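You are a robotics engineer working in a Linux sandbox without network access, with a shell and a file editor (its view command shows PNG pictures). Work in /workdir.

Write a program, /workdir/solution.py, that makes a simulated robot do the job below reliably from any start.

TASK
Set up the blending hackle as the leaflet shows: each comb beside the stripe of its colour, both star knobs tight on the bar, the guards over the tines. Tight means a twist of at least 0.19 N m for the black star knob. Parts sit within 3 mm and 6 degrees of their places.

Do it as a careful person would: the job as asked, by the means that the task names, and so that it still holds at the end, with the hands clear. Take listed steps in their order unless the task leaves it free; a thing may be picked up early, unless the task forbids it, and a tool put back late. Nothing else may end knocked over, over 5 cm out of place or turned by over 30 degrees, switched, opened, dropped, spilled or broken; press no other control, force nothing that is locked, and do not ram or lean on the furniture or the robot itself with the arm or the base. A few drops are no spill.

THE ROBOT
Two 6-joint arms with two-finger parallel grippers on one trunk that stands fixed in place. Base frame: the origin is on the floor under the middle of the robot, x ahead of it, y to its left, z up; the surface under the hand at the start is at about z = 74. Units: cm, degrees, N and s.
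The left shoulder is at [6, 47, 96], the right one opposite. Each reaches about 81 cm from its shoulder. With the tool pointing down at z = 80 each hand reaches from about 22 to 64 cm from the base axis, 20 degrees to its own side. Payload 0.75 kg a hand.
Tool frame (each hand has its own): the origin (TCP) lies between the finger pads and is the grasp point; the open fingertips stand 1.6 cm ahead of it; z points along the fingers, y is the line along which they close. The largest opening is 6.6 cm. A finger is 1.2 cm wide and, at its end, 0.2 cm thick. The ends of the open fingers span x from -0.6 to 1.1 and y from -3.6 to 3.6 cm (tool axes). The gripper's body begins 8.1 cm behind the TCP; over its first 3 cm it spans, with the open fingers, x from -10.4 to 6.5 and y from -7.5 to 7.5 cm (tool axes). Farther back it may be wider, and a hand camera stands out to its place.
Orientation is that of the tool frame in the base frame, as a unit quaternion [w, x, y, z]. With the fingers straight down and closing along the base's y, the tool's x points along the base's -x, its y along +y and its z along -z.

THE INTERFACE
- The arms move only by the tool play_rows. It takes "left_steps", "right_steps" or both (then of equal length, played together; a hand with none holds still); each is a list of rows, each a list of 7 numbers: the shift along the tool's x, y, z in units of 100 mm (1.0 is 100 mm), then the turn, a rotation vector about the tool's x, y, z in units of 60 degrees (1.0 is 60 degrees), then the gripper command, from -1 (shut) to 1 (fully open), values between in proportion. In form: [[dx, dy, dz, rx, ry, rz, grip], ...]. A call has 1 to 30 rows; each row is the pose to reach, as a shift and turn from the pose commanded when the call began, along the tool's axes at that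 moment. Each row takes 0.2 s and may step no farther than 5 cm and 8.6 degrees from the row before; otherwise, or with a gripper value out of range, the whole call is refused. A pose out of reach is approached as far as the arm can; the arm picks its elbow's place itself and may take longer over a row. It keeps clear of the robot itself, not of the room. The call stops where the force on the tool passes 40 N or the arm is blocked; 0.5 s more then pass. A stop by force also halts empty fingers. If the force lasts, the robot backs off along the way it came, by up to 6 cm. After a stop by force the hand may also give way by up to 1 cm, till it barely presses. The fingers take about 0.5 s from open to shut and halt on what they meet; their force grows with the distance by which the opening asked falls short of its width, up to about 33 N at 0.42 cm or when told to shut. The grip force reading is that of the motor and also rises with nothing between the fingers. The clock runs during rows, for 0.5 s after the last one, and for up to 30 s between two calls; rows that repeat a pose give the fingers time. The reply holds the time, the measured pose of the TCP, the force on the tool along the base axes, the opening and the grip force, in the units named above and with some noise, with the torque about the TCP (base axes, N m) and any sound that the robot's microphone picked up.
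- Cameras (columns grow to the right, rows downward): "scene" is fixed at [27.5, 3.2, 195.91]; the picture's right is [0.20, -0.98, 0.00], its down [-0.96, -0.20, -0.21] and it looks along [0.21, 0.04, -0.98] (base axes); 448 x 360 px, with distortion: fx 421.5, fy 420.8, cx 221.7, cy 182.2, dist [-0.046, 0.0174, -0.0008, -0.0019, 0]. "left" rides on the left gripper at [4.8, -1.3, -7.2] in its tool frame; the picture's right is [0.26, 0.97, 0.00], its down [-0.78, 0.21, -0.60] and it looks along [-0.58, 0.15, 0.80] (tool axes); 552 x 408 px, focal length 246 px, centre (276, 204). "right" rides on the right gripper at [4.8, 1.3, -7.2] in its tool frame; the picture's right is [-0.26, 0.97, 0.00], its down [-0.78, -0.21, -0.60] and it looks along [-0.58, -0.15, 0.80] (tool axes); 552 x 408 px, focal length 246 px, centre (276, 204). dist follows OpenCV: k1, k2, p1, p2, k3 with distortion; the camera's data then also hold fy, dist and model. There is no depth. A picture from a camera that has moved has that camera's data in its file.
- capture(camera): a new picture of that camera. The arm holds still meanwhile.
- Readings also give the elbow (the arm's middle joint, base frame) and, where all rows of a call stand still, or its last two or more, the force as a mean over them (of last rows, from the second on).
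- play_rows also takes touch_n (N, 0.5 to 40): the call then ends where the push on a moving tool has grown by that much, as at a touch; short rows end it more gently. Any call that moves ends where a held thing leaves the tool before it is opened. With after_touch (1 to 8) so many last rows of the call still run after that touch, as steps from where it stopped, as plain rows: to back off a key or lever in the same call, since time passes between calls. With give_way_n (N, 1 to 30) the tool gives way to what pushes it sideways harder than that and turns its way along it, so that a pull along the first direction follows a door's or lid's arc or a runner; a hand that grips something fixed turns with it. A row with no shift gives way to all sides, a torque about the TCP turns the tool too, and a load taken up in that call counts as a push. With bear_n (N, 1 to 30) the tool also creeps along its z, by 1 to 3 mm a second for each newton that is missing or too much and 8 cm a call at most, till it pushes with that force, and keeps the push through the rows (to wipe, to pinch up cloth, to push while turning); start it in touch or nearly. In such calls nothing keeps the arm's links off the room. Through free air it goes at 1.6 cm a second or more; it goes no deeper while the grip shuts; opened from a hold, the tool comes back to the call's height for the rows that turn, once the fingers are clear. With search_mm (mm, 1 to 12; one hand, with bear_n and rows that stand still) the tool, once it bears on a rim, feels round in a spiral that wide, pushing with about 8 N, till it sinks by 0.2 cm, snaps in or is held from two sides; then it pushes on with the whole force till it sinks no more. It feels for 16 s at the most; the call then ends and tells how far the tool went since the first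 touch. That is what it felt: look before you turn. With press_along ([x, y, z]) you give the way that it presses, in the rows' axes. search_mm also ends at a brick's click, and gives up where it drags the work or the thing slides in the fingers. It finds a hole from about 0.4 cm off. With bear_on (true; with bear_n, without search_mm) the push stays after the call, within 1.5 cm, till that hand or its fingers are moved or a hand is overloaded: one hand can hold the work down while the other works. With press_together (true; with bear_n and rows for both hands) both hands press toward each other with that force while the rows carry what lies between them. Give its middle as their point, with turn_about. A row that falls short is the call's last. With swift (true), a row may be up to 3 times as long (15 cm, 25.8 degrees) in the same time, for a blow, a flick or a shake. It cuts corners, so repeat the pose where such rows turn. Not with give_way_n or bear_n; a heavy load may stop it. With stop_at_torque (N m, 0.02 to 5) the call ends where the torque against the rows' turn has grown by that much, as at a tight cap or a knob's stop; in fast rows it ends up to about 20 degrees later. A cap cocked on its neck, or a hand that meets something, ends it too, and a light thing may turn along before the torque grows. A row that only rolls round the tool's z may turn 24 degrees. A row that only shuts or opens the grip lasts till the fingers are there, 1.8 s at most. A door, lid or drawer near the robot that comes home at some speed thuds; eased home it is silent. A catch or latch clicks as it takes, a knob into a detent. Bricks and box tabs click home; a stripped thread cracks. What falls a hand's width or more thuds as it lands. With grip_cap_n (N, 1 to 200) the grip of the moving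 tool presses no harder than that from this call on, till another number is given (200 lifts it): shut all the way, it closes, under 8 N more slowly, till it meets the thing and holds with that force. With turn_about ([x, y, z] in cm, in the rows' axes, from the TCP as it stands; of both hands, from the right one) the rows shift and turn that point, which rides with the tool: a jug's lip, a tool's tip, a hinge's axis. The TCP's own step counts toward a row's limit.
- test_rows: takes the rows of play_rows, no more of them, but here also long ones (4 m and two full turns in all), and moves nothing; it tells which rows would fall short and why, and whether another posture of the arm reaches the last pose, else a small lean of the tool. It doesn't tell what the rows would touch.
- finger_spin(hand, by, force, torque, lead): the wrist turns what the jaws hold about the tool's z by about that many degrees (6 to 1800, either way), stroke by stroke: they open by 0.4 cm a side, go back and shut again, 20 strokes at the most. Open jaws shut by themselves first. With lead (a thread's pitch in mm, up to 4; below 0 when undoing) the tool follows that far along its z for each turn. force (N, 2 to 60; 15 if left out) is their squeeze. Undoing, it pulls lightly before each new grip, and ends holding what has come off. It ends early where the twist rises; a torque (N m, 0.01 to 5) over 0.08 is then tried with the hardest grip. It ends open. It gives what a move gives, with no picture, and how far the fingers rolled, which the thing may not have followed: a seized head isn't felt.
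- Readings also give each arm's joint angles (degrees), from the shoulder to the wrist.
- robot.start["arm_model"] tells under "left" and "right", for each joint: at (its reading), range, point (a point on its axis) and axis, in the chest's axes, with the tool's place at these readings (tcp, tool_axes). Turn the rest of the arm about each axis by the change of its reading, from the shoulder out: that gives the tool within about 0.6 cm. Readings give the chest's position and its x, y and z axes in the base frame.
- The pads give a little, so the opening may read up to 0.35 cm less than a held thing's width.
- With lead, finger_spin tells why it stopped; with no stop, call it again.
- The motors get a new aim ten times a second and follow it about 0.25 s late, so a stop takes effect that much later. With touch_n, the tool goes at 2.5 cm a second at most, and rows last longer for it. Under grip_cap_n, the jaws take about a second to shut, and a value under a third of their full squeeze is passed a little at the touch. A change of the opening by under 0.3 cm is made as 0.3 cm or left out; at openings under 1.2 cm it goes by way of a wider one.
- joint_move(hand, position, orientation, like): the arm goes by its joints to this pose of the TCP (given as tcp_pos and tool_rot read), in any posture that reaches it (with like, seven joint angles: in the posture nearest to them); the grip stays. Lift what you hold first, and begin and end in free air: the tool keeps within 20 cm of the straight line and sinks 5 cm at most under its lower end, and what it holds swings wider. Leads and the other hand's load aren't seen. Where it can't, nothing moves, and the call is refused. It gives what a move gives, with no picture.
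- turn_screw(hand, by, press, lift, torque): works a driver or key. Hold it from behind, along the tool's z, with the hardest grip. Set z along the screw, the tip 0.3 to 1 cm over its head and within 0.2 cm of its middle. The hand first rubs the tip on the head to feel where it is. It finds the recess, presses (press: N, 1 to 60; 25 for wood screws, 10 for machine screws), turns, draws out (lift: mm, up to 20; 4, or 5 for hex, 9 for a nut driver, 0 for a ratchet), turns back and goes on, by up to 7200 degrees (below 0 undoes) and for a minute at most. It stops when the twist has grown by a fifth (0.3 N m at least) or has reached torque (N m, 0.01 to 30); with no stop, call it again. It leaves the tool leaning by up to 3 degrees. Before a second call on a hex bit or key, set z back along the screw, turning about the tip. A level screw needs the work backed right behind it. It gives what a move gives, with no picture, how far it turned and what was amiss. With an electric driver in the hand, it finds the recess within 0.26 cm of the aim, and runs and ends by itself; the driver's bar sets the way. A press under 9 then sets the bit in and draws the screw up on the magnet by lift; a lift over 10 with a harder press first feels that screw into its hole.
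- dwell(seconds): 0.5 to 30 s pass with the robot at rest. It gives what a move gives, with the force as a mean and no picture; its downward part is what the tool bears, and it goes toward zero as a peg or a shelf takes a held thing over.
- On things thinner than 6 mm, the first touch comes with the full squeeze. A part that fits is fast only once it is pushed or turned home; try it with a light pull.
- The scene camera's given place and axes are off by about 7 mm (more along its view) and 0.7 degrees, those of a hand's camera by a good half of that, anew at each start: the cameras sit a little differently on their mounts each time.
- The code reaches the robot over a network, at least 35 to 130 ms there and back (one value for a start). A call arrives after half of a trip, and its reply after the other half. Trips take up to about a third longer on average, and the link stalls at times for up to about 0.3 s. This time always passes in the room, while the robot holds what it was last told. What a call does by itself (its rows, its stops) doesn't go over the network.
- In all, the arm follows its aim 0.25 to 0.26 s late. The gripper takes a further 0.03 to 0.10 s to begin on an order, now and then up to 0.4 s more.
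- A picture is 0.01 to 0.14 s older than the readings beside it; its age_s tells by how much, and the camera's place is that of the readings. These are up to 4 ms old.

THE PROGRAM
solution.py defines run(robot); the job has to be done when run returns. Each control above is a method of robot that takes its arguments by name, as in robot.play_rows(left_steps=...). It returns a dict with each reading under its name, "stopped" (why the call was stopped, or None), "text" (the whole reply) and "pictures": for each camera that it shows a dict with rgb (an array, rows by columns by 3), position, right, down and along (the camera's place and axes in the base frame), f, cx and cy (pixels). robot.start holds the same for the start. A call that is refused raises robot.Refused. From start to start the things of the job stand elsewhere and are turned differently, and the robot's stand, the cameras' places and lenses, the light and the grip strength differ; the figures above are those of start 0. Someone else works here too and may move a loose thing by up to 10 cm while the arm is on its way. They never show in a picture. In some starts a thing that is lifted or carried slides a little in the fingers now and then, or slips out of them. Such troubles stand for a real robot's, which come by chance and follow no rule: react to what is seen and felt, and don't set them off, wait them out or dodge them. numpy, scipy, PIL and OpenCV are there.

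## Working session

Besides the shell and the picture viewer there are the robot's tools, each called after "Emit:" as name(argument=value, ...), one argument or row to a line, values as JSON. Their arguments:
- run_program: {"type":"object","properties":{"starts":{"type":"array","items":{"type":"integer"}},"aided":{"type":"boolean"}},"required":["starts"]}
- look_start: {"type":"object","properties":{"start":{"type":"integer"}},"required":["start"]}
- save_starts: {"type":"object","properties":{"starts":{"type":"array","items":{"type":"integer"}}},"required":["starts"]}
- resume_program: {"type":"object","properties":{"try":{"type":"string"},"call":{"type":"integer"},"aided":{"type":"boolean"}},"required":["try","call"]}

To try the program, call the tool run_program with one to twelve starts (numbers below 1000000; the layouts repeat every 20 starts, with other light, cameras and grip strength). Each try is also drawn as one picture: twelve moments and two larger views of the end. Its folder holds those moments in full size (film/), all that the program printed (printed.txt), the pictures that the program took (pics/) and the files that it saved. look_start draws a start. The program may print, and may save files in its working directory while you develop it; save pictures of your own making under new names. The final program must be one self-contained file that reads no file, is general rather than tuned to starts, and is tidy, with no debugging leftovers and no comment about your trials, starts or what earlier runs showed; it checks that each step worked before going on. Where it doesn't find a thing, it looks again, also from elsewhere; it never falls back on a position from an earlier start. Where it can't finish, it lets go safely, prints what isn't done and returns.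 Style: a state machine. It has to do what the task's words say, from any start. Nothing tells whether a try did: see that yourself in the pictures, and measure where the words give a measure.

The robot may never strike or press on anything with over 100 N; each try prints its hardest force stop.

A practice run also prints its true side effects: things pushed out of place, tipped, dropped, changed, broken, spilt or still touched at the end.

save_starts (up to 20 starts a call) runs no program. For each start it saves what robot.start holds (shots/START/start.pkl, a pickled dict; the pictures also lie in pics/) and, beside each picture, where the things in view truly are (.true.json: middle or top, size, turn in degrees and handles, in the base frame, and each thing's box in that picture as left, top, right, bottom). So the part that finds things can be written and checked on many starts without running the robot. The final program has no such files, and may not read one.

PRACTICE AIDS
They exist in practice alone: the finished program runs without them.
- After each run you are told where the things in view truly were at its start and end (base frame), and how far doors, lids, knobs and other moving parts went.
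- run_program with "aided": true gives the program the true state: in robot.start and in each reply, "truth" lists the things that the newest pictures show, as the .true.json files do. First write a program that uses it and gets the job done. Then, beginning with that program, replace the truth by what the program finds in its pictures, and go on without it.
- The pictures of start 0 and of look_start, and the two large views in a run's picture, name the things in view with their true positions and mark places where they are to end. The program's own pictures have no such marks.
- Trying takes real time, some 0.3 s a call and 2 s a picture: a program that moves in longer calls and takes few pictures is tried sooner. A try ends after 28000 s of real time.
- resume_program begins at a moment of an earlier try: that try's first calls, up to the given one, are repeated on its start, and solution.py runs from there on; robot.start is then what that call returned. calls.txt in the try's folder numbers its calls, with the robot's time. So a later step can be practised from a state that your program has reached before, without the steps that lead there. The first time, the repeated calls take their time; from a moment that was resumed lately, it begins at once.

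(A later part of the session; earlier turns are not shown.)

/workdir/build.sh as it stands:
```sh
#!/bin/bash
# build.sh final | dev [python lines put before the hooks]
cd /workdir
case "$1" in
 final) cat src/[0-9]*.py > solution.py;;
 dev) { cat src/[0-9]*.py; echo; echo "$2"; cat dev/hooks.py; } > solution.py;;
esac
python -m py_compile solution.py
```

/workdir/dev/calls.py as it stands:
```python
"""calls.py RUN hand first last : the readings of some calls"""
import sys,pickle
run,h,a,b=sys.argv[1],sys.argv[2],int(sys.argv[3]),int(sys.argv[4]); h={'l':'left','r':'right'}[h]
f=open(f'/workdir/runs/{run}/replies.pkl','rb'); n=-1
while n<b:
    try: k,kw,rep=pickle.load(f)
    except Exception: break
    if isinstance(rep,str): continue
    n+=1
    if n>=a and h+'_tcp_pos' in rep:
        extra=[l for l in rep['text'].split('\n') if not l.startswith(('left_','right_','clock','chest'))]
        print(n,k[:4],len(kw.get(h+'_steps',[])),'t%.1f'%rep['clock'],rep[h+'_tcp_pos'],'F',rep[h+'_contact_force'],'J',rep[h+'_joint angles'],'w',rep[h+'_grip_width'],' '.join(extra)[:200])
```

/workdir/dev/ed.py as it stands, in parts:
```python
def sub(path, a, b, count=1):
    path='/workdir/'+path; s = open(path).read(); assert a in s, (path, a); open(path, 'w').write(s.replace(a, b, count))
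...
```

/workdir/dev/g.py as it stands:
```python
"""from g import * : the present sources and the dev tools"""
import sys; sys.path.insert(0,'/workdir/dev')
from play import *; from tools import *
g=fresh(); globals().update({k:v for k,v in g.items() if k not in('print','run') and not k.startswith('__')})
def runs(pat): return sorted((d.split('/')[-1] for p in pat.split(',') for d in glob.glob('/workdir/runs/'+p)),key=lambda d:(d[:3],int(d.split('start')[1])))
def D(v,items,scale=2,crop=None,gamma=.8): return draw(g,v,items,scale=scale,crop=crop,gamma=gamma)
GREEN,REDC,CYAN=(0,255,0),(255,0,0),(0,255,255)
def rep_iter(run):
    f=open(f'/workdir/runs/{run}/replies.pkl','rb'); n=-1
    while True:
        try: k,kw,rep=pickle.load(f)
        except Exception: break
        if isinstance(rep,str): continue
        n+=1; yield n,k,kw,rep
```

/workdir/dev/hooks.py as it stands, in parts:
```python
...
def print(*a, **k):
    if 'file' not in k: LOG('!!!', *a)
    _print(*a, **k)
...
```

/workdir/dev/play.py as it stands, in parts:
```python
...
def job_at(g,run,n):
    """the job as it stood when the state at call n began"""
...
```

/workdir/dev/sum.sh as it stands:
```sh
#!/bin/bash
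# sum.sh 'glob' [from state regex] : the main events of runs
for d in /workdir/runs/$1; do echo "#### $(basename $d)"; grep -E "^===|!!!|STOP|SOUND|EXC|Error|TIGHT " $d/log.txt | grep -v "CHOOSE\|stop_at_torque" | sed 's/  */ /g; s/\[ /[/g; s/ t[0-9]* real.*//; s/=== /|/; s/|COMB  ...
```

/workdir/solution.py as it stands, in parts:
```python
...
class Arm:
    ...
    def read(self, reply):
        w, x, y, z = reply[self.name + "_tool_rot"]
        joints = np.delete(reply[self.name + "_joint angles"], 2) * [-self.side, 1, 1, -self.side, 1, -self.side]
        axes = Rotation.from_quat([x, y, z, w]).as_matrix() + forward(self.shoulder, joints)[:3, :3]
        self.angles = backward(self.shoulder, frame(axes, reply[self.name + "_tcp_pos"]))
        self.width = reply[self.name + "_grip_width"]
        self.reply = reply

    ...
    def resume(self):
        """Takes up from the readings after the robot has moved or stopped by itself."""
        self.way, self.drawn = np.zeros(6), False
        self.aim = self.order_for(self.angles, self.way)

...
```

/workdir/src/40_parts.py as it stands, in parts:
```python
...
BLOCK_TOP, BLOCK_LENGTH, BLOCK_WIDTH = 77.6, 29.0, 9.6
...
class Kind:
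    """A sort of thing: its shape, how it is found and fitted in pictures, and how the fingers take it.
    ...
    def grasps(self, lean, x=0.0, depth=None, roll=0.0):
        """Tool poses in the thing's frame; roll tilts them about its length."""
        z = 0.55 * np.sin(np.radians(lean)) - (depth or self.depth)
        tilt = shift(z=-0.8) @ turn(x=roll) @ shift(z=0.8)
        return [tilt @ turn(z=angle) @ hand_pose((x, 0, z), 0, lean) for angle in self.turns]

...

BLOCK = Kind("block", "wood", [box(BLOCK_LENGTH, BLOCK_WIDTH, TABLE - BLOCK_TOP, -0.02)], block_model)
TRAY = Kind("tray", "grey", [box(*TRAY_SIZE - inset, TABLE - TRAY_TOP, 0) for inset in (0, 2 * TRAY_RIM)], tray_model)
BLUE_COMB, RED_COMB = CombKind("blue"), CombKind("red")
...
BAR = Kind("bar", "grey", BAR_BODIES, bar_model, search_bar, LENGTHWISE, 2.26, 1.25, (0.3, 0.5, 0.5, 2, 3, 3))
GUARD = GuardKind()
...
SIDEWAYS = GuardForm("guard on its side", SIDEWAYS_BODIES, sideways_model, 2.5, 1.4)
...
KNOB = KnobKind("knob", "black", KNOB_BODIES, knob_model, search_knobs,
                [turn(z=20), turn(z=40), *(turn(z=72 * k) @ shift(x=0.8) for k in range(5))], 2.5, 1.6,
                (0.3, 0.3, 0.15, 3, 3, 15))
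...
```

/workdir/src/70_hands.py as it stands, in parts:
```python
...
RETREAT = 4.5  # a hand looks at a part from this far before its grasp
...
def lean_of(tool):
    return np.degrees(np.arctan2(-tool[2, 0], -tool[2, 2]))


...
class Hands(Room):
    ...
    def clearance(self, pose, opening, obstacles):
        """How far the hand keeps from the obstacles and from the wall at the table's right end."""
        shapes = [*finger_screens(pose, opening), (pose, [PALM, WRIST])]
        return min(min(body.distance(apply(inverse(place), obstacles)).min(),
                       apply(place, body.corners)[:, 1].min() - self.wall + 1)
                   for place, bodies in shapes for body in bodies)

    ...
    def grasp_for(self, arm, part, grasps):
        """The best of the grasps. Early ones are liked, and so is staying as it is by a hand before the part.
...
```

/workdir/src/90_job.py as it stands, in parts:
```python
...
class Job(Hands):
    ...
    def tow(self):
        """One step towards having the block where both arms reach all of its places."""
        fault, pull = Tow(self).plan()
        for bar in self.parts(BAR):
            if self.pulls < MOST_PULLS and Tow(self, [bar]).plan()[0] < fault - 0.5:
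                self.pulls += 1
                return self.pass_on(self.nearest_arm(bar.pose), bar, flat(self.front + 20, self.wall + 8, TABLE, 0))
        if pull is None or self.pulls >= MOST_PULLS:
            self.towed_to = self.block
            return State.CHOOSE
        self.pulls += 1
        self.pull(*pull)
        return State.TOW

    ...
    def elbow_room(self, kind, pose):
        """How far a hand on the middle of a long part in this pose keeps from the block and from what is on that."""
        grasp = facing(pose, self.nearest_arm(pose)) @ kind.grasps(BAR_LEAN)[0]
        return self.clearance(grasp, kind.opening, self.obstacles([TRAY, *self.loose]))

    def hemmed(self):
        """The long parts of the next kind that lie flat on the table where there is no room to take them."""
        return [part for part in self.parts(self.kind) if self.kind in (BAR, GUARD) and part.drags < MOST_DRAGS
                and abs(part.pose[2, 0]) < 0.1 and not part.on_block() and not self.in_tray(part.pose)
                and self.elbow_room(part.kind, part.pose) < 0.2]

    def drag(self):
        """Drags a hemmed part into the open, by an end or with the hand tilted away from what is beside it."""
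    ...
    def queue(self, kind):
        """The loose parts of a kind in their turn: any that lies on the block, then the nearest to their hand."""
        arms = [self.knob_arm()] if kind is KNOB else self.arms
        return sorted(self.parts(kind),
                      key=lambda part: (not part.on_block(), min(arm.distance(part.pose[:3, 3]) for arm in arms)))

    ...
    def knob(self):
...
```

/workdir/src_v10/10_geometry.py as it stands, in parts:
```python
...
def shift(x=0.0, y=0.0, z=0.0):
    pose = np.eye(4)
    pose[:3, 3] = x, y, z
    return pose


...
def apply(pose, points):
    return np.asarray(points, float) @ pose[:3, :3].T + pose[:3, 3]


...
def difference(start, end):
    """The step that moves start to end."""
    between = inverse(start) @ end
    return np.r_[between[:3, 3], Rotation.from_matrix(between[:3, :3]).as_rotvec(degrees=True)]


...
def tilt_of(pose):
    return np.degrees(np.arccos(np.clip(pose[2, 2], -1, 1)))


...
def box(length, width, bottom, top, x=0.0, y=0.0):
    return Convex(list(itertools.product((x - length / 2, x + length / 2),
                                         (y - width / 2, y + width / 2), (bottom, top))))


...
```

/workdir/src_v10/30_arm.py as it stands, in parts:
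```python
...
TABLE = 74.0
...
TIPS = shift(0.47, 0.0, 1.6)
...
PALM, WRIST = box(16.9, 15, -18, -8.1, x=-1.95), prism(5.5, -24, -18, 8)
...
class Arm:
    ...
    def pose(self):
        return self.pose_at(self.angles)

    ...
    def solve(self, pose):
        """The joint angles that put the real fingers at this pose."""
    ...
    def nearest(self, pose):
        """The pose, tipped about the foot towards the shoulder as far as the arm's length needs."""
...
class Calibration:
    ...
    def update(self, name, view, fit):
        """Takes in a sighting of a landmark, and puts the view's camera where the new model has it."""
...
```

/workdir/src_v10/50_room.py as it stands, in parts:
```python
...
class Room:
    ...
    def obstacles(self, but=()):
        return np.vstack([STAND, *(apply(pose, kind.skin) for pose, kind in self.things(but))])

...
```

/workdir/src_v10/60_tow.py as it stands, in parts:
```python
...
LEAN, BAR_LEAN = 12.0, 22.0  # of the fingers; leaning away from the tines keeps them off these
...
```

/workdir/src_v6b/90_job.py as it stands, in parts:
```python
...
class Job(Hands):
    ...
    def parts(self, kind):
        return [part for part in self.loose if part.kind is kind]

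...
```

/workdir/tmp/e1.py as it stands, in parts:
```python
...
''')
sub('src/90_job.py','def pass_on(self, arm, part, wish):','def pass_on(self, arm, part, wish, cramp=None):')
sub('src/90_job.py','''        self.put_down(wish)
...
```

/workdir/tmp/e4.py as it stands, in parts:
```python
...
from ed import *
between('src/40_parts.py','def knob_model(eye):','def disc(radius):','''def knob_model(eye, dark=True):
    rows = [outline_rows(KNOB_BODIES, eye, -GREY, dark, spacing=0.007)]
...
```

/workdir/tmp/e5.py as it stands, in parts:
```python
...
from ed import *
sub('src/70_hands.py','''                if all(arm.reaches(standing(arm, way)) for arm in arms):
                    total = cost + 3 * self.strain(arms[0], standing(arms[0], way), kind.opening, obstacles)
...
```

```bash
cd /workdir && python - <<'E'
import sys; sys.path.insert(0,'dev')
from ed import *
sub('src/90_job.py',"self.elbow_room(part.kind, part.pose) < 0.2]","self.elbow_room(part.kind, part.pose) < 0]")
E
cat > tmp/d1.py <<'E'
import sys; sys.path.insert(0,'/workdir/dev')
from g import *
import time
run='043_start717'
def trial(kind,pose,label):
    j=job_at(g,run,386); j.kind=kind if kind is BAR else GUARD
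    if kind is BAR: part=j.parts(BAR)[0]
    else:
        part=j.parts(GUARD)[0]; part.kind=kind; j.loose.remove(j.parts(BAR)[0])
    if pose is not None: part.pose=pose(j)
    got={}
    j.make_way=lambda a:None
    def take(p,ch,lift):
        (a,(G,)),=ch.items(); got.update(a=a,G=G,gap=j.clearance(a.nearest(p.pose@G),kind.opening,j.obstacles([p])),start=p.pose); j.loose.remove(p)
        a.angles=a.solve(a.nearest(p.pose@G)); a.go=lambda *x,**k:None
    j.take=take; j.let_go=lambda: part
    t=time.time()
    if not j.hemmed(): print(label,'not hemmed, room %.1f'%j.elbow_room(kind,part.pose)); return
    j.drag()
    if got: print(label,got['a'].name,'x %.1f roll %.0f lean %.0f gap %.2f'%((got['G']@TIPS)[0,3],np.degrees(got['G'][2,1]),lean_of(got['G']),got['gap']),'drag',part.pose[:2,3]-got['start'][:2,3],'%.1fs'%(time.time()-t))
    else: print(label,'NO GRASP')
trial(BAR,None,'real')
for kind in (BAR,GUARD,SIDEWAYS):
  for gap in (0.3,1.0,2.0,3.0,4.0):
    for along in (0,3,7):
        trial(kind,lambda j: j.block@shift(along,-(4.8+gap+kind.size[1]/2),TABLE-BLOCK_TOP+kind.height),f'{kind.name[-5:]} gap {gap} along {along}:')
E
timeout 570 python tmp/d1.py
```

```text
real right x -12.2 roll 0 lean 14 gap 2.43 drag [4. 0.] 1.9s
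bar gap 0.3 along 0: left x 6.8 roll 0 lean 38 gap -0.31 drag [7. 0.] 1.9s
bar gap 0.3 along 3: left x 12.2 roll 0 lean 26 gap 0.16 drag [ 7. -2.] 2.0s
bar gap 0.3 along 7: left x 12.2 roll 0 lean 14 gap 0.78 drag [ 7. -6.] 1.9s
bar gap 1.0 along 0: left x 12.2 roll -15 lean 14 gap -0.37 drag [ 4. -2.] 2.0s
bar gap 1.0 along 3: left x 12.2 roll 0 lean 26 gap 0.19 drag [ 4. -4.] 2.1s
bar gap 1.0 along 7: left x 12.2 roll 0 lean 14 gap 0.75 drag [ 7. -6.] 2.1s
bar gap 2.0 along 0: left x 12.2 roll -15 lean 14 gap 0.55 drag [4. 0.] 2.0s
bar gap 2.0 along 3: left x 6.8 roll -15 lean 14 gap 0.58 drag [ 4. -2.] 2.1s
bar gap 2.0 along 7: left x 12.2 roll 0 lean 14 gap 0.72 drag [ 4. -6.] 2.1s
bar gap 3.0 along 0: left x 12.2 roll -15 lean 14 gap 1.54 drag [ 2. -2.] 2.1s
bar gap 3.0 along 3: left x 6.8 roll -15 lean 26 gap 1.26 drag [ 2. -4.] 2.1s
bar gap 3.0 along 7: left x 12.2 roll 0 lean 14 gap 0.68 drag [ 4. -6.] 2.1s
bar gap 4.0 along 0: not hemmed, room 0.6
bar gap 4.0 along 3: not hemmed, room 0.6
bar gap 4.0 along 7: not hemmed, room 0.6
guard gap 0.3 along 0: left x 8.6 roll 0 lean 26 gap 0.14 drag [7. 0.] 1.9s
guard gap 0.3 along 3: left x 8.6 roll 0 lean 14 gap -0.01 drag [7. 0.] 1.9s
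guard gap 0.3 along 7: left x 8.6 roll 0 lean 14 gap 0.32 drag [ 7. -2.] 1.9s
guard gap 1.0 along 0: left x 8.6 roll 0 lean 26 gap -0.18 drag [7. 0.] 1.9s
guard gap 1.0 along 3: left x 8.6 roll 0 lean 14 gap -0.18 drag [7. 0.] 2.0s
guard gap 1.0 along 7: left x 8.6 roll 0 lean 14 gap 0.32 drag [ 7. -2.] 1.9s
guard gap 2.0 along 0: left x 8.6 roll -15 lean 14 gap 0.54 drag [4. 0.] 1.9s
guard gap 2.0 along 3: left x 8.6 roll -15 lean 14 gap 0.54 drag [4. 0.] 2.0s
guard gap 2.0 along 7: left x 8.6 roll 0 lean 26 gap 0.38 drag [ 4. -2.] 2.0s
guard gap 3.0 along 0: left x 8.6 roll -15 lean 26 gap 1.25 drag [4. 0.] 2.0s
guard gap 3.0 along 3: left x 8.6 roll 0 lean 26 gap 0.62 drag [4. 0.] 2.0s
guard gap 3.0 along 7: left x 4.8 roll 0 lean 26 gap 0.64 drag [ 4. -2.] 2.0s
guard gap 4.0 along 0: not hemmed, room 0.2
guard gap 4.0 along 3: not hemmed, room 0.2
guard gap 4.0 along 7: not hemmed, room 0.2
 side gap 0.3 along 0: left x 8.6 roll 0 lean 26 gap -0.30 drag [7. 0.] 1.9s
 side gap 0.3 along 3: left x 8.6 roll 0 lean 26 gap -0.22 drag [7. 0.] 1.9s
 side gap 0.3 along 7: left x 8.6 roll 0 lean 14 gap 0.26 drag [ 7. -2.] 1.9s
 side gap 1.0 along 0: left x 8.6 roll -15 lean 14 gap -0.15 drag [4. 0.] 1.9s
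 side gap 1.0 along 3: left x 8.6 roll -15 lean 14 gap -0.19 drag [4. 2.] 2.0s
 side gap 1.0 along 7: left x 8.6 roll 0 lean 14 gap 0.28 drag [ 4. -2.] 1.9s
 side gap 2.0 along 0: right x -4.8 roll 15 lean 14 gap 0.74 drag [4. 0.] 2.0s
 side gap 2.0 along 3: left x 8.6 roll -15 lean 14 gap 0.73 drag [4. 0.] 2.1s
 side gap 2.0 along 7: left x 4.8 roll -15 lean 14 gap 0.75 drag [ 4. -2.] 2.0s
 side gap 3.0 along 0: left x 8.6 roll -15 lean 26 gap 1.37 drag [2. 0.] 2.0s
 side gap 3.0 along 3: left x 8.6 roll 0 lean 26 gap 0.58 drag [2. 2.] 2.0s
 side gap 3.0 along 7: left x 4.8 roll 0 lean 26 gap 0.61 drag [ 2. -2.] 2.0s
 side gap 4.0 along 0: not hemmed, room 0.7
 side gap 4.0 along 3: not hemmed, room 0.7
 side gap 4.0 along 7: not hemmed, room 0.7
```

```bash
cd /workdir && python - <<'E'
import sys; sys.path.insert(0,'dev')
from ed import *
sub('src/40_parts.py','''BLOCK = Kind("block", "wood", [box(BLOCK_LENGTH, BLOCK_WIDTH, TABLE - BLOCK_TOP, -0.02)], block_model)
''','''BLOCK = Kind("block", "wood", [box(BLOCK_LENGTH - inset, BLOCK_WIDTH - inset, TABLE - BLOCK_TOP, -0.02)
                               for inset in (0, 1.4, 2.8)], block_model)
''')
E
timeout 400 python tmp/d1.py | grep "gap 0.3\|gap 1.0\|real"; ls dev; grep -n "BLOCK\.\(bodies\|skin\|size\)" src/*.py
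```

```text
real right x -12.2 roll 0 lean 14 gap 2.43 drag [4. 0.] 1.7s
bar gap 0.3 along 0: left x 12.2 roll -15 lean 14 gap -0.37 drag [7. 0.] 1.9s
bar gap 0.3 along 3: left x 12.2 roll 0 lean 26 gap 0.16 drag [ 7. -2.] 1.9s
bar gap 0.3 along 7: left x 12.2 roll 0 lean 14 gap 0.78 drag [ 7. -6.] 1.9s
bar gap 1.0 along 0: left x 12.2 roll -15 lean 14 gap -0.37 drag [ 4. -2.] 1.9s
bar gap 1.0 along 3: left x 12.2 roll 0 lean 26 gap 0.19 drag [ 4. -4.] 2.0s
bar gap 1.0 along 7: left x 12.2 roll 0 lean 14 gap 0.75 drag [ 7. -6.] 1.9s
guard gap 0.3 along 0: left x 8.6 roll 0 lean 26 gap -0.38 drag [7. 0.] 1.8s
guard gap 0.3 along 3: left x 8.6 roll 0 lean 14 gap -0.35 drag [7. 0.] 1.9s
guard gap 0.3 along 7: left x 8.6 roll 0 lean 14 gap 0.32 drag [ 7. -2.] 1.9s
guard gap 1.0 along 0: left x 8.6 roll 0 lean 26 gap -0.39 drag [7. 0.] 1.9s
guard gap 1.0 along 3: left x 8.6 roll 0 lean 14 gap -0.35 drag [7. 0.] 1.9s
guard gap 1.0 along 7: left x 8.6 roll 0 lean 14 gap 0.32 drag [ 7. -2.] 1.9s
guard gap 2.0 along 7: left x 8.6 roll 0 lean 26 gap 0.38 drag [ 4. -2.] 1.9s
 side gap 0.3 along 0: left x 8.6 roll -15 lean 14 gap -0.29 drag [7. 0.] 1.9s
 side gap 0.3 along 3: left x 8.6 roll 0 lean 14 gap -0.49 drag [7. 0.] 1.9s
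 side gap 0.3 along 7: left x 8.6 roll 0 lean 14 gap 0.26 drag [ 7. -2.] 1.9s
 side gap 1.0 along 0: left x 8.6 roll -15 lean 14 gap -0.15 drag [4. 0.] 1.9s
 side gap 1.0 along 3: left x 8.6 roll -15 lean 14 gap -0.19 drag [4. 2.] 2.0s
 side gap 1.0 along 7: left x 8.6 roll 0 lean 14 gap 0.28 drag [ 4. -2.] 1.9s
base0.py
blockfit.py
calls.py
common.py
data.py
dl.sh
drop.sh
ed.py
errfit.py
ex1.py
ex10.py
ex11.py
ex12.py
ex13.py
ex14.py
ex15.py
ex16.py
ex17.py
ex2.py
ex3.py
ex4.py
ex5.py
ex6.py
ex7.py
ex8.py
ex9.py
fingerfit.py
fits.py
g.py
held.py
hooks.py
joints.py
kin0.py
lg.sh
mont.py
play.py
rel.py
res.py
show.py
spots.py
sum.sh
tools.py
towsim.py
dev/ex14.py:31:    n, name, st = _pickle.loads(base64.b64decode(RESUME)); _restore(JOB, st); r.n = n
dev/ex13.py:56:    n, name, st = _pickle.loads(base64.b64decode(RESUME)); _restore(JOB, st); r.n = n
dev/hooks.py:150:        if 'RESUME' in globals():
dev/hooks.py:152:            n, name, st = _pickle.loads(base64.b64decode(RESUME)); _restore(JOB, st); r.n = n; state = State[name]
dev/res.py:1:"""res.py RUN CALL : prints a RESUME line for the state that began at this call"""
dev/res.py:7:print('RESUME = %r'%base64.b64encode(pickle.dumps(s)).decode())
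dev/ex16.py:26:    n, name, st = _pickle.loads(base64.b64decode(RESUME)); _restore(JOB, st); r.n = n
dev/ex15.py:30:    n, name, st = _pickle.loads(base64.b64decode(RESUME)); _restore(JOB, st); r.n = n
```

```bash
cd /workdir && cat dev/res.py && sed -n 1,4p runs/043_start717/calls.txt | cut -c1-150 && sed -n 384,390p runs/043_start717/calls.txt | cut -c1-100 && ./build.sh dev "$(python dev/res.py 043_start717 386)
STOP = lambda j, s: j.setbacks > 6 or s.name == 'KNOB'"
```

```text
"""res.py RUN CALL : prints a RESUME line for the state that began at this call"""
import sys,pickle,base64
f=open(f'/workdir/runs/{sys.argv[1]}/states.pkl','rb')
while True:
    s=pickle.load(f)
    if s[0]==int(sys.argv[2]): break
print('RESUME = %r'%base64.b64encode(pickle.dumps(s)).decode())
1 2.9 s play_rows
2 4.0 s play_rows
3 4.0 s capture
4 4.4 s capture
384 663.3 s capture
385 666.5 s play_rows
386 666.6 s capture
387 680.9 s play_rows
388 682.5 s play_rows
389 682.6 s capture
390 683.7 s play_rowsbash: ./build.sh: Argument list too long
```

```bash
cd /workdir && cat > dev/resume.sh <<'E'
#!/bin/bash
# resume.sh RUN CALL "python before hooks" ["python after hooks"]
cd /workdir; { cat src/[0-9]*.py; echo; python dev/res.py $1 $2; echo "$3"; cat dev/hooks.py; echo "$4"; } > solution.py; python -m py_compile solution.py
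E
chmod +x dev/resume.sh
python - <<'E'
import re
s=open('/workdir/dev/res.py').read()
open('/workdir/dev/res.py','w').write(s.replace("print('RESUME","s=(s[0],'CHOOSE',s[2]) if len(sys.argv)>3 or s[1] in('BAR','GUARD') else s\nprint('RESUME"))
E
dev/resume.sh 043_start717 386 "STOP = lambda j, s: j.setbacks > 6 or s.name == 'KNOB'" && ls -la solution.py
```

```text
-rw-r--r-- 1 agent agent 445533 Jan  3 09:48 solution.py
```

Emit:
resume_program(
  try="043_start717",
  call=386,
)

```text
start 717: the program ran to its end; ended at 836 s after 100 calls; force stops 0; side effects: none; picture: runs/044_start717/film.png
truly, at the start (base frame, cm): hackle block middle [53.4, -10.8, 76.8], turned 49.0 degrees; fine blue comb middle [68.4, 33.3, 79.2], turned -82.0 degrees; fine blue comb middle [53.4, 26.2, 79.2], turned -86.0 degrees; fine blue comb middle [50.4, 19.3, 79.2], turned -108.0 degrees; fine blue comb middle [66.4, 22.8, 79.2], turned -58.0 degrees; coarse red comb middle [60.0, 27.2, 79.2], turned 115.0 degrees; coarse red comb middle [56.9, 33.7, 79.2], turned 14.0 degrees; coarse red comb middle [57.2, 18.3, 79.2], turned -86.0 degrees; coarse red comb middle [47.6, 28.5, 79.2], turned 66.0 degrees; clamp bar middle [57.5, -35.4, 75.9], turned 178.0 degrees; tine guard middle [54.3, -42.4, 76.6], turned -11.0 degrees; tine guard middle [49.3, -46.7, 76.4], turned -23.0 degrees; black star knob middle [36.9, -50.8, 75.5], turned 19.0 degrees; black star knob middle [54.6, -55.1, 75.5], turned -160.0 degrees; hackle comb tray middle [53.4, 26.2, 74.6], turned -87.0 degrees; hackle bar tray middle [53.8, -44.9, 74.6], turned -101.0 degrees
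truly, at the end (base frame, cm): hackle block middle [38.3, -4.5, 76.8], turned 90.0 degrees; fine blue comb middle [36.7, -2.3, 81.0], turned -90.0 degrees; fine blue comb middle [36.6, -11.3, 81.0], turned -90.0 degrees; fine blue comb middle [36.7, -6.8, 81.0], turned -89.0 degrees; fine blue comb middle [36.6, 2.3, 81.0], turned -89.0 degrees; coarse red comb middle [40.1, -2.2, 81.0], turned 90.0 degrees; coarse red comb middle [40.1, -6.7, 81.0], turned -90.0 degrees; coarse red comb middle [40.0, 2.3, 81.0], turned -90.0 degrees; coarse red comb middle [40.1, -11.2, 81.0], turned 90.0 degrees; clamp bar middle [38.4, -4.6, 78.2], turned -90.0 degrees; tine guard middle [54.3, -42.4, 76.6], turned -11.0 degrees; tine guard middle [49.3, -46.7, 76.4], turned -23.0 degrees; black star knob middle [40.9, 49.2, 74.9], turned 120.0 degrees; black star knob middle [54.6, -55.1, 75.5], turned -160.0 degrees; hackle bar tray middle [53.9, -44.9, 74.6], turned -101.0 degrees; hackle comb tray middle [53.7, 26.2, 74.6], turned -87.0 degrees
bar: the right arm was stopped: stopped in row 5 (right hand): the held thing left the tool; the commanded pose is now the measured one
```

```bash
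cd /workdir && awk '/^=== (DRAG|BAR)/{p=1} /^=== SURVEY/{p=0} p' runs/044_start717/log.txt | sed 's/  */ /g' | cut -c1-170 | head -60
```

```text
=== DRAG #386 t667 real 419
 #388 t677 r rows 34 tip [ 46.16 -25.19 78.05] miss [-0.02 0.13 0.29] lean 14 w 4.0 F [1.9, 1.6, 3.4] 
 sight #389r share 0.98 n 166 bar [ 45.71 -12.05 75.25] yaw 91 tilt 0 off [-0.05 0.25 0.74 -0.43 -0.01 -0.26]
 #390 grip r 3.7 -> 3.71 0.1
 #391 t680 r rows 6 tip [ 45.66 -24.43 74.11] miss [-0.21 -0.14 -0.05] lean 14 w 3.69 F [-5.0, -2.6, 6.9] 
 #392 grip r 0.0 -> 2.25 33.0
 #393 t682 r rows 2 tip [ 45.63 -24.41 74.11] miss [-0.06 0. -0.29] lean 14 w 2.25 F [5.5, 2.2, -6.2] 
 see_held #394r share 0.98 n 179 bar moved [ 0.07 -0.05 -0.06 -0.16 -0.02 -0.27]
 #395 t685 r rows 9 tip [ 49.26 -24.1 74.13] miss [-0.37 0.3 0.02] lean 14 w 2.23 F [-11.5, -4.1, 3.5] push [ 0.98 -0.78 0.53] twist 0.03
 #396 grip r 3.7 -> 3.64 0.0
 #397 t688 r rows 5 tip [ 49.47 -24.24 77.6 ] miss [ 0.09 0.01 -0.03] lean 14 w 3.64 F [1.8, 0.6, -5.6] 
=== CHOOSE #397 t688 real 435
 askew 
=== BAR #397 t688 real 435
 #398 t691 r rows 12 tip [ 49.67 -13.17 78.62] miss [-0.05 0.11 0.2 ] lean 16 w 4.03 F [2.2, 1.1, 3.3] 
 sight #399r share 0.98 n 80 bar [ 49.07 -11.57 75.24] yaw 91 tilt 0 off [0.48 0.63 0.04 0.14 0.22 0.28]
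 #400 grip r 3.7 -> 3.64 0.1
 #401 t694 r rows 7 tip [ 48.82 -11.78 74.17] miss [-0.25 -0.2 0. ] lean 16 w 3.58 F [-5.3, -4.7, 7.9] 
 #402 grip r 0.0 -> 2.23 32.5
#403 STOP play_rows {} clock: 697.5
!!! bar: the right arm was stopped: stopped in row 5 (right hand): the held thing left the tool; the commanded pose is now the measured one
=== RECOVER #403 t698 real 442
 #404 grip r 3.7 -> 3.71 0.1
 #405 t700 r rows 5 tip [ 48.95 -11.79 80.02] miss [-0.19 -0.06 -0.59] lean 16 w 3.71 F [0.1, 0.2, -5.5] 
=== BAR #437 t760 real 491
 #438 t771 l rows 14 tip [ 29.06 34.89 105.99] miss [ 0.06 -0.11 -0.01] lean 10 w 6.61 F [6.2, -3.1, 2.7] 
 #439 t776 r rows 18 tip [ 48.91 -13.41 78.84] miss [ 0.09 -0.07 0.06] lean 16 w 4.0 F [2.3, 0.8, 3.3] 
 sight #440r share 1.00 n 87 bar [ 48.91 -11.82 75.24] yaw 90 tilt 1 off [ 0.29 -0.09 -0.31 0.65 0.16 0.25]
 #441 grip r 3.7 -> 3.71 0.1
 #442 t779 r rows 7 tip [ 48.86 -11.89 74.19] miss [-0.04 -0.07 0. ] lean 16 w 3.71 F [-3.4, -2.9, 5.7] 
 #443 grip r 0.0 -> 2.25 33.0
 #444 t782 r rows 5 tip [ 48.63 -12. 76.38] miss [-0.28 -0.09 -0.8 ] lean 15 w 2.25 F [2.5, 2.1, -8.2] 
 see_held #445r share 0.96 n 77 bar moved [-0.02 -0. -0.12 -0.16 -0.94 0.07]
 #446 t786 r rows 16 tip [49.44 -4.21 76.28] miss [0.19 0.01 0.51] lean 15 w 2.25 F [0.7, 0.5, 2.0] 
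 see_held #447r share 0.97 n 78 bar moved [-0.1 -0. -0.11 -0.2 -0.97 0.07]
 #448 t788 r rows 5 tip [49.19 -4.12 74.21] miss [-0.06 0.03 0.11] lean 15 w 2.25 F [-13.7, -11.5, 4.8] push [ 3.85 3.67 -6.49] twist 0.02
 #449 grip r 3.7 -> 3.65 0.0
 #450 t791 r rows 5 tip [49.55 -3.92 77.9 ] miss [0.34 0.14 0.18] lean 16 w 3.65 F [11.1, 10.5, -5.7] 
=== CHOOSE #450 t791 real 513
 askew 
=== BAR #450 t791 real 513
 #451 t795 r rows 13 tip [ 49.33 -16.43 78.33] miss [-0.07 -0.03 0.07] lean 22 w 4.05 F [-0.2, -0.1, 2.9] 
 #451 t795 l rows 18 tip [49.19 8.25 78.36] miss [0.17 0.08 0.04] lean 22 w 4.0 F [-0.4, 0.3, 2.8] 
 sight #452r share 0.96 n 161 bar [49.16 -4.07 75.25] yaw 91 tilt 0 off [ 0.04 0.03 0.08 -0.32 0.14 -0.17]
 sight #453l share 0.96 n 165 bar [49.19 -4.08 75.22] yaw 91 tilt 0 off [ 0.03 0. 0.06 -0.66 0.36 -0.28]
 #454 grip r 3.7 -> 3.65 0.1
 #454 grip l 3.7 -> 3.71 0.0
 #455 t799 r rows 7 tip [ 49.13 -14.67 74.24] miss [-0.16 0. 0.02] lean 22 w 3.62 F [-10.4, -5.9, 5.2] 
 #455 t799 l rows 7 tip [49.02 6.74 74.25] miss [-0.07 0.23 0.02] lean 22 w 3.73 F [-9.4, 8.7, 5.4] 
 #456 grip r 0.0 -> 2.23 32.7
 #456 grip l 0.0 -> 2.25 33.7
 #457 t802 r rows 5 tip [ 49.14 -14.64 76.85] miss [-0.11 0.06 -0.36] lean 22 w 2.25 F [1.2, 0.5, -6.9] 
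 #457 t802 l rows 5 tip [48.83 6.69 76.79] miss [-0.18 0. -0.45] lean 22 w 2.23 F [-0.1, -1.0, -6.9] 
 see_held #458r share 0.90 n 175 bar moved [ 0.03 -0.02 -0.04 -0.13 0.01 -0.13]
 see_held #459l share 0.92 n 163 bar moved [ 0.12 0.03 0.14 0.51 0.32 -0.03]
 #460 t806 l rows 12 tip [38.42 6.51 88.04] miss [ 0.04 0.08 -0.07] lean 22 w 2.23 F [10.0, -8.7, -3.2] 
 #460 t806 r rows 12 tip [ 38.73 -14.89 88.18] miss [0.18 0.01 0.06] lean 22 w 2.25 F [9.2, 6.3, -3.0] 
 see_held #461l share 0.88 n 158 bar moved [ 0.11 0.02 0.14 0.2 0.4 -0.01]
 see_block #461l share 1.00 n 169 [38.46 -4.24 77.6 ] yaw 91 tilt 0 surprise 0 resid [ 0. -0.02 -0.04 0.33 0.01 -0.01]
 see_held #462r share 0.93 n 181 bar moved [ 0.03 -0.04 -0.11 0.03 0.32 -0.18]
```

```bash
cd /workdir && for s in 702 704 706 707 710; do dev/sum.sh 043_start$s 70; done; for s in 704 710; do echo "--- $s"; n=$(grep -n "!!! \(knob: something\|stage: the right\)" runs/043_start$s/log.txt | head -1 | cut -d: -f1); sed -n "$((n-12)),$((n+8))p" runs/043_start$s/log.txt | sed 's/  */ /g' | cut -c1-170; done
```

```text
#### 043_start702
|STAGE #16 |STAGE #29 t43 t60 t77 #84 STOP play_rows {} clock: 170.8 t94 t116 t130 t144 t157 c157 c187 c205 c228 c246 !!! comb: the fingers can't get at the red comb c248 c266 c291 c309 |BAR #338 #347 STOP play_rows {} clock: 565.0 !!! bar: the right arm was stopped: stopped in row 5 (right hand): the held thing left the tool; the commanded |RECOVER #347 |SURVEY #349 |BAR #376 |BAR #389 |KNOB #415 |TIGHTEN #451  tighten #610l share 0.94 n 95 TIGHT height 0.10 |KNOB #616 |TIGHTEN #647  tighten #826r share 0.77 n 79 TIGHT height 0.07 |GUARD #832 |ADJUST #861 |GUARD #873 |INSPECT #900 |FINISH #920 !!! The hackle is set up. 
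#### 043_start704
|STAGE #16 |STAGE #30 t44 t58 t76 t97 c97 c116 c139 c168 c188 c206 c224 c244 |BAR #262 |BAR #275 |KNOB #319 |TIGHTEN #344  tighten #508l share 0.91 n 96 TIGHT height 0.06 |KNOB #514 !!! knob: the knob lies otherwise than it seemed |STAGE #517 |KNOB #529 !!! knob: something is in the right hand's way |RECOVER #531 |SURVEY #531 |KNOB #555 |TIGHTEN #572  tighten #734r share 0.65 n 68 TIGHT height 0.02 |GUARD #741 |ADJUST #771 |ADJUST #784 |GUARD #800 |INSPECT #828 |FINISH #844 !!! The hackle is set up. 
#### 043_start706
|STAGE #16 |STAGE #30 t44 t60 t84 t99 c99 c117 c141 c162 c184 c204 c235 c257 |BAR #275 |BAR #288 |KNOB #321 |TIGHTEN #350  tighten #510l share 0.84 n 94 TIGHT height 0.07 !!! tighten: the knob is not tight yet |TIGHTEN #515  tighten #521l share 0.88 n 103 TIGHT height 0.08 |KNOB #527 |TIGHTEN #565  tighten #724r share 0.63 n 67 TIGHT height 0.08 |GUARD #731 |ADJUST #754 |GUARD #771 |ADJUST #797 |ADJUST #814 |ADJUST #830 |ADJUST #841 |INSPECT #856 |FINISH #872 !!! The hackle is set up. 
#### 043_start707
|STAGE #16 |STAGE #29 t43 t57 #65 STOP play_rows {} clock: 140.5 #66 STOP play_rows {} clock: 142.4 #67 STOP play_rows {} clock: 143.9 t72 #82 STOP play_rows {} clock: 167.6 #83 STOP play_rows {} clock: 169.0 #90 STOP play_rows {} clock: 179.1 t95 #105 STOP play_rows {} clock: 203.8 #109 STOP play_rows {} clock: 209.1 t114 t134 c134 c153 c171 c189 c212 c243 c261 c281 |BAR #299 |BAR #313 |KNOB #344 |TIGHTEN #391  tighten #588l share 0.81 n 76 TIGHT height 0.03 |KNOB #595 |TIGHTEN #615  tighten #779r share 0.61 n 68 TIGHT height 0.03 |GUARD #786 |ADJUST #812 |GUARD #826 |ADJUST #856 |INSPECT #872 |FINISH #888 !!! The hackle is set up. 
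#### 043_start710
|STAGE #16 !!! stage: the knob lies otherwise than it seemed |STAGE #19 !!! stage: the right hand can't reach there |RECOVER #29 |SURVEY #35 t56 t75 t93 t113 t138 t153 c153 c179 c197 c219 c244 c269 c289 c307 |BAR #325 |BAR #339 |STAGE #391 |STAGE #404 |KNOB #418 #457 STOP play_rows {'bear_n': 8, 'search_mm': 4, 'press_along': [0.2285446258529365, 0.019028993077003484, 0. |TIGHTEN #459  tighten #618l share 0.93 n 98 TIGHT height 0.11 |KNOB #625 |TIGHTEN #649  tighten #817r share 0.80 n 81 TIGHT height -0.01 |GUARD #823 |ADJUST #852 |GUARD #868 |ADJUST #898 |INSPECT #914 |FINISH #936 !!! The hackle is set up. 
--- 704
 #521 t907 r rows 9 tip [ 33.58 -47.33 75.39] miss [-0.14 0.22 -0.07] lean 19 w 3.96 F [0.3, -0.8, 4.5] 
 #522 grip r 0.0 -> 2.44 28.6
 #523 t910 r rows 5 tip [ 33.56 -47.3 78.19] miss [-0.04 0.05 -0.19] lean 19 w 2.44 F [-0.1, 0.5, -6.9] 
 see_held #524r share 0.54 n 42 knob moved [ 0.11 0.01 -0.06 -0.81 1.18 5.95]
 #525 t920 r rows 26 tip [ 43.62 -52.49 76.68] miss [-0.16 0.02 0.07] lean 50 w 2.44 F [-4.5, -1.0, 4.3] 
 see_held #526r share 0.71 n 47 knob moved [-0.24 -0.41 0.1 -2.65 1.25 -3.15]
 #527 t923 r rows 9 tip [ 44.02 -51.87 75.14] miss [0.1 0.08 0.12] lean 50 w 2.44 F [3.0, 1.0, 4.5] push [ 1.49 -0.5 -2.4 ] twist 0.03
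 #528 grip r 3.9 -> 3.85 0.1
 #529 t927 r rows 5 tip [ 44.11 -51.78 78.53] miss [ 0.11 0.08 -0.09] lean 50 w 3.85 F [4.8, 1.0, -7.7] 
=== CHOOSE #529 t927 real 1176
 askew 
=== KNOB #529 t927 real 1176
!!! knob: something is in the right hand's way
=== RECOVER #531 t933 real 1180
=== SURVEY #531 t933 real 1180
 #532 t937 r rows 16 tip [ 29.72 -35.72 106.16] miss [ 0.72 -0.72 0.16] lean 11 w 3.85 F [6.6, 3.4, 3.2] 
 #533 t938 l rows 5 tip [ 32.27 33.56 103.1 ] miss [-0.37 0.15 -0.17] lean 10 w 6.59 F [-4.6, 3.6, -3.2] 
 #533 t938 r rows 5 tip [ 32.35 -33.44 103.16] miss [-0.28 -0.03 -0.11] lean 10 w 6.55 F [-5.9, -4.4, -4.0] 
 see_tray #534l share 0.99 n 241 [46.03 32.01 75.37] yaw -3 tilt 0 surprise -1
 see_tray #535r share 1.00 n 262 [ 48.22 -33.4 75.3 ] yaw -7 tilt 0 surprise -1
 #536 t942 l rows 15 tip [ 45.71 50.27 101.2 ] miss [ 0.08 -0.14 -0.07] lean 0 w 6.59 F [-8.4, -0.5, -3.1] 
--- 710
=== CHOOSE #19 t45 real 128
 askew 
=== STAGE #19 t45 real 128
 #20 t55 r rows 13 tip [ 47.98 -47.76 79.54] miss [-0.01 -0.29 0.03] lean 12 w 3.99 F [1.5, -0.1, 3.7] 
 sight #21r share 0.71 n 51 knob [ 47.81 -47.05 75.83] yaw -93 tilt 48 off [ 0.08 -0.01 0.12 -1.48 2.7 -118.84]
 #22 grip r 3.9 -> 3.99 0.1
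 #23 t62 r rows 6 tip [ 47.65 -46.71 75.33] miss [0.06 0.03 0.15] lean 12 w 3.99 F [0.4, -0.7, 6.2] 
 #24 grip r 0.0 -> 2.52 33.1
 #25 t65 r rows 5 tip [ 47.57 -46.66 77.89] miss [-0.13 0.06 -0.36] lean 12 w 2.52 F [2.1, -0.1, -7.0] 
 see_held #26r share 0.63 n 62 knob moved [ 0.01 -0.08 -0.13 -0.04 -0.4 0.58]
 #28 t75 r rows 33 tip [41.38 1.62 76.75] miss [-0.13 -0.36 -0.04] lean 35 w 2.52 F [-5.2, -11.0, 3.7] 
 see_held #29r share 0.76 n 75 knob moved [0. 0. 0. 0. 0. 0.]
!!! stage: the right hand can't reach there
=== RECOVER #29 t75 real 171
 #31 t84 r rows 35 tip [ 47.61 -46.37 76.68] miss [ 0.21 0.36 -0.07] lean 41 w 2.52 F [-10.1, 0.2, 2.6] 
 see_held #32r share 0.72 n 70 knob moved [-0.02 -0.03 -0.18 -0.54 -0. 0.42]
 #33 t87 r rows 4 tip [ 47.48 -46.72 75.46] miss [-0. 0.08 0.21] lean 42 w 2.52 F [-15.9, 1.0, 10.5] push [ 1.73 -0.16 -0.07] twist 0.08
 #34 grip r 3.9 -> 3.72 0.1
 #35 t90 r rows 5 tip [ 47.41 -46.61 79. ] miss [ 0.04 0.06 -0.07] lean 42 w 3.93 F [13.7, 0.1, -5.1] 
=== SURVEY #35 t90 real 186
 #36 t94 r rows 19 tip [ 29.08 -35.15 105.98] miss [ 0.08 -0.15 -0.02] lean 10 w 3.93 F [5.8, 2.7, 4.5] 
```

```bash
cd /workdir && python dev/calls.py 043_start704 r 528 532 2>&1 | cut -c1-230; echo; python dev/calls.py 043_start710 r 26 31 | cut -c1-230; echo; grep -n "#6[3-9] \|#8[0-4] \|PULL" runs/043_start707/log.txt | sed 's/  */ /g' | cut -c1-170 | head -30
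```

```text
528 play 2 t925.1 [44.42, -50.67, 76.25] F [-2.8, -0.2, 0.6] J [17.4, 38.4, 0.0, 113.6, -62.6, 57.6, 148.9] w 3.85 right joints allow a turn about the tool's z of: [20.0, -320.0]
529 play 5 t926.7 [44.54, -50.61, 79.7] F [4.8, 1.0, -7.7] J [17.4, 32.6, 0.0, 114.6, -60.2, 59.5, 144.4] w 3.85 right joints allow a turn about the tool's z of: [30.0, -320.0]
530 play 17 t931.1 [45.28, -51.44, 81.01] F [0.4, 10.4, 8.7] J [-9.6, 24.7, 0.0, 106.8, 7.9, 51.4, 74.3] w 3.85 right joints allow a turn about the tool's z of: [100.0, -240.0]
531 play 7 t933.1 [44.15, -51.55, 88.36] F [1.0, 6.0, -10.4] J [-9.5, 16.6, 0.0, 103.1, 5.7, 66.0, 76.5] w 3.85 right joints allow a turn about the tool's z of: [90.0, -250.0]
532 play 16 t937.0 [30.35, -35.56, 108.0] F [6.6, 3.4, 3.2] J [30.8, -23.8, 0.0, 110.7, -7.6, 83.0, 34.7] w 3.85 right joints allow a turn about the tool's z of: [140.0, -210.0]

27 play 30 t73.8 [40.3, 1.31, 78.65] F [-0.4, 0.6, 3.3] J [64.8, 54.0, 0.0, 62.8, -38.7, 57.2, -93.5] w 2.52 right joints allow a turn about the tool's z of: [260.0, -80.0]
28 play 3 t75.0 [40.19, 1.18, 77.31] F [-5.2, -11.0, 3.7] J [64.9, 55.6, 0.0, 62.5, -38.9, 56.8, -93.0] w 2.52 right joints allow a turn about the tool's z of: [260.0, -80.0]
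30 play 30 t83.0 [48.64, -46.08, 83.5] F [2.5, -0.4, 3.1] J [-1.2, 53.4, 0.0, 57.3, 5.6, 110.3, -81.1] w 2.52 right joints allow a turn about the tool's z of: [250.0, -90.0]
31 play 5 t84.5 [48.75, -45.99, 77.96] F [-10.1, 0.2, 2.6] J [-1.2, 59.4, 0.0, 56.7, 5.6, 105.0, -81.6] w 2.52 right joints allow a turn about the tool's z of: [250.0, -90.0]

122: #63 grip l 0.0 -> 0.59 29.1
123: #64 t139 l rows 3 tip [63.58 4.47 78.24] miss [ 0.52 0.41 -0.03] lean 40 w 0.57 F [24.3, -15.7, -15.8] push [-3.93 1.85 7.35] twist 0.20
124:#65 STOP play_rows {} clock: 140.5
125: #65 t140 l rows 3 tip [63.59 4.54 78.2 ] miss [ 0.88 0.83 -0.07] lean 40 w 0.57 F [-5.5, 2.6, -2.5] push [-0. 0. 0.] twist 0.10
126:#66 STOP play_rows {} clock: 142.4
127: #66 t142 l rows 4 tip [63.6 4.62 78.23] miss [ 1.2 1.21 -0.04] lean 40 w 0.57 F [-6.1, 4.7, -2.0] push [ 0. -0. -0.] twist 0.10
128:#67 STOP play_rows {} clock: 143.9
129: #67 t144 l rows 4 tip [63.54 4.86 78.26] miss [ 1.31 1.63 -0.01] lean 41 w 0.57 F [-1.8, 1.4, -1.5] push [ 0. -0. -0.] twist 0.21
130: #68 t145 l rows 1 tip [63.54 4.86 78.26] miss [0. 0. 0.] lean 41 w 0.57 F [-1.6, 2.5, 0.6] push [-0.01 0.01 0.01] twist 0.17
131: #69 grip l 2.4 -> 2.38 0.0
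135: pull PULL [ 1. -1. 225. 16.] lean 40 gone -0.3
146: #80 t165 l rows 4 tip [63.27 4.8 78.37] miss [0.97 1.02 0.11] lean 40 w 0.6 F [15.0, -6.1, -14.5] push [ 1.98 -6.32 4.94] twist 0.30
147: #81 t166 l rows 4 tip [61.44 2.2 78.58] miss [-0.48 -1.2 0.32] lean 41 w 0.59 F [12.4, -5.1, -15.5] push [-2.44 -0.86 7.01] twist 0.29
148:#82 STOP play_rows {} clock: 167.6
149: #82 t168 l rows 5 tip [61.34 2.51 78.22] miss [ 1.65 1.34 -0.04] lean 40 w 0.57 F [-6.0, 5.4, -1.3] push [-0. 0. -0.] twist 0.12
150:#83 STOP play_rows {} clock: 169.0
151: #83 t169 l rows 5 tip [61.32 2.55 78.24] miss [ 1.51 1.26 -0.02] lean 41 w 0.57 F [1.5, 0.3, -1.1] push [ 0. -0. -0.] twist 0.13
152: #84 t171 l rows 5 tip [61.31 2.66 78.27] miss [1.49 1.36 0.01] lean 41 w 0.64 F [15.7, -7.7, -12.9] push [-10.52 4.89 10.17] twist 0.36
165: pull PULL [ 1. -1. 225. 16.] lean 40 gone 16.1
190: pull PULL [ 1. -1. 210. 6.] lean 40 gone 4.9
214: pull PULL [ -1. -1. 210. 14.] lean 12 gone 14.3
```

```bash
cd /workdir && cat > tmp/d2.py <<'E'
import sys; sys.path.insert(0,'/workdir/dev')
from g import *
run='043_start704'; j=job_at(g,run,529); print('wall',j.wall,'edge',j.edge)
for n,k,kw,rep in rep_iter(run):
    if n in (529,530,531):
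        a=j.right; a.read(rep); P=a.pose
        print(n,'x axis',P[:3,0],'z',P[:3,2],'palm ymin %.1f'%apply(P,PALM.corners)[:,1].min(),'zmin %.1f'%apply(P,PALM.corners)[:,2].min(),'wrist %.1f'%apply(P,WRIST.corners)[:,1].min(),'elbow',rep['right_elbow'],'clear %.2f'%j.clearance(P,3.9,j.obstacles(j.parts(KNOB))))
    if n>531: break
for r in runs('043*'):
    print(r[-3:],'%.1f'%job_at(g,r,20).wall,end='; ')
E
python tmp/d2.py
```

```text
wall -63.875 edge 26.875
529 x axis [-0.09  0.64 -0.76] z [ 0.12 -0.75 -0.65] palm ymin -52.6 zmin 80.2 wrist -40.9 elbow [26.21, -40.7, 118.11] clear 3.37
530 x axis [-0.04  0.99  0.13] z [-0.05  0.13 -0.99] palm ymin -64.0 zmin 87.4 wrist -59.6 elbow [23.71, -50.0, 120.82] clear 0.89
531 x axis [-0.04  0.99  0.12] z [-0.1   0.12 -0.99] palm ymin -64.1 zmin 94.4 wrist -59.5 elbow [20.1, -49.41, 123.0] clear 0.82
613 -67.1; 700 -63.1; 701 -63.4; 702 -68.4; 703 -63.4; 704 -63.9; 705 -62.4; 706 -63.4; 707 -62.9; 710 -63.9; 714 -68.1; 717 -73.1; 
```

```bash
cd /workdir && cat > tmp/d2.py <<'E'
import sys; sys.path.insert(0,'/workdir/dev')
from g import *
run='043_start704'; j=job_at(g,run,529); a=j.right; R={}
for n,k,kw,rep in rep_iter(run):
    if n in (529,530,531): R[n]=rep
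    if n>531: break
a.read(R[529]); knob=j.queue(KNOB)[0]; print('knob',knob.pose[:3,3],'tilt',tilt_of(knob.pose))
G=j.grasp_for(a,knob,KNOB.grasps(LEAN)); H=a.nearest(knob.pose@G@shift(z=-RETREAT))
print('hover',H[:3,3],'z',H[:3,2],'ymin %.1f'%apply(H,PALM.corners)[:,1].min(),'grasp ymin %.1f'%apply(knob.pose@G,PALM.corners)[:,1].min())
a.read(R[530]); print('reached',a.pose[:3,3],a.pose[:3,2],difference(H,a.pose), a.solve(H)-a.angles)
E
python tmp/d2.py
```

```text
knob [ 44.02 -52.19  75.89] tilt 19.633269556682336
hover [ 44.25 -52.95  80.47] z [-0.05  0.13 -0.99] ymin -65.7 grasp ymin -65.1
reached [ 44.68 -51.11  81.  ] [-0.05  0.13 -0.99] [ 1.9   0.42 -0.31  0.07 -0.22 -1.9 ] [-2.82  0.57  0.35  0.1  -0.61 -1.06]
```

```bash
cd /workdir && python - <<'E'
import sys; sys.path.insert(0,'dev')
from ed import *
sub('src/70_hands.py',"[:, 1].min() - self.wall + 1)","[:, 1].min() - self.wall)")
sub('src/90_job.py',"self.wall + 8, TABLE, 0)","self.wall + 9, TABLE, 0)")
E
awk 'length>120{print FILENAME": "FNR}' src/*.py; rm -rf src_v11 && cp -r src src_v11 && ./build.sh dev "STOP = lambda j, s: j.setbacks > 9 or max(a.reply['clock'] for a in j.arms) > 2800" && ls runs/043_start700 && rm -rf runs/02* runs/03[0-5]*/pics; df -h /workdir | tail -1
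```

```text
calls.txt
film
film.png
log.txt
pics
printed.txt
replies.pkl
solution.py
states.pkl
views.pkl
/dev/vda        252G   17G   65G  21% /
```

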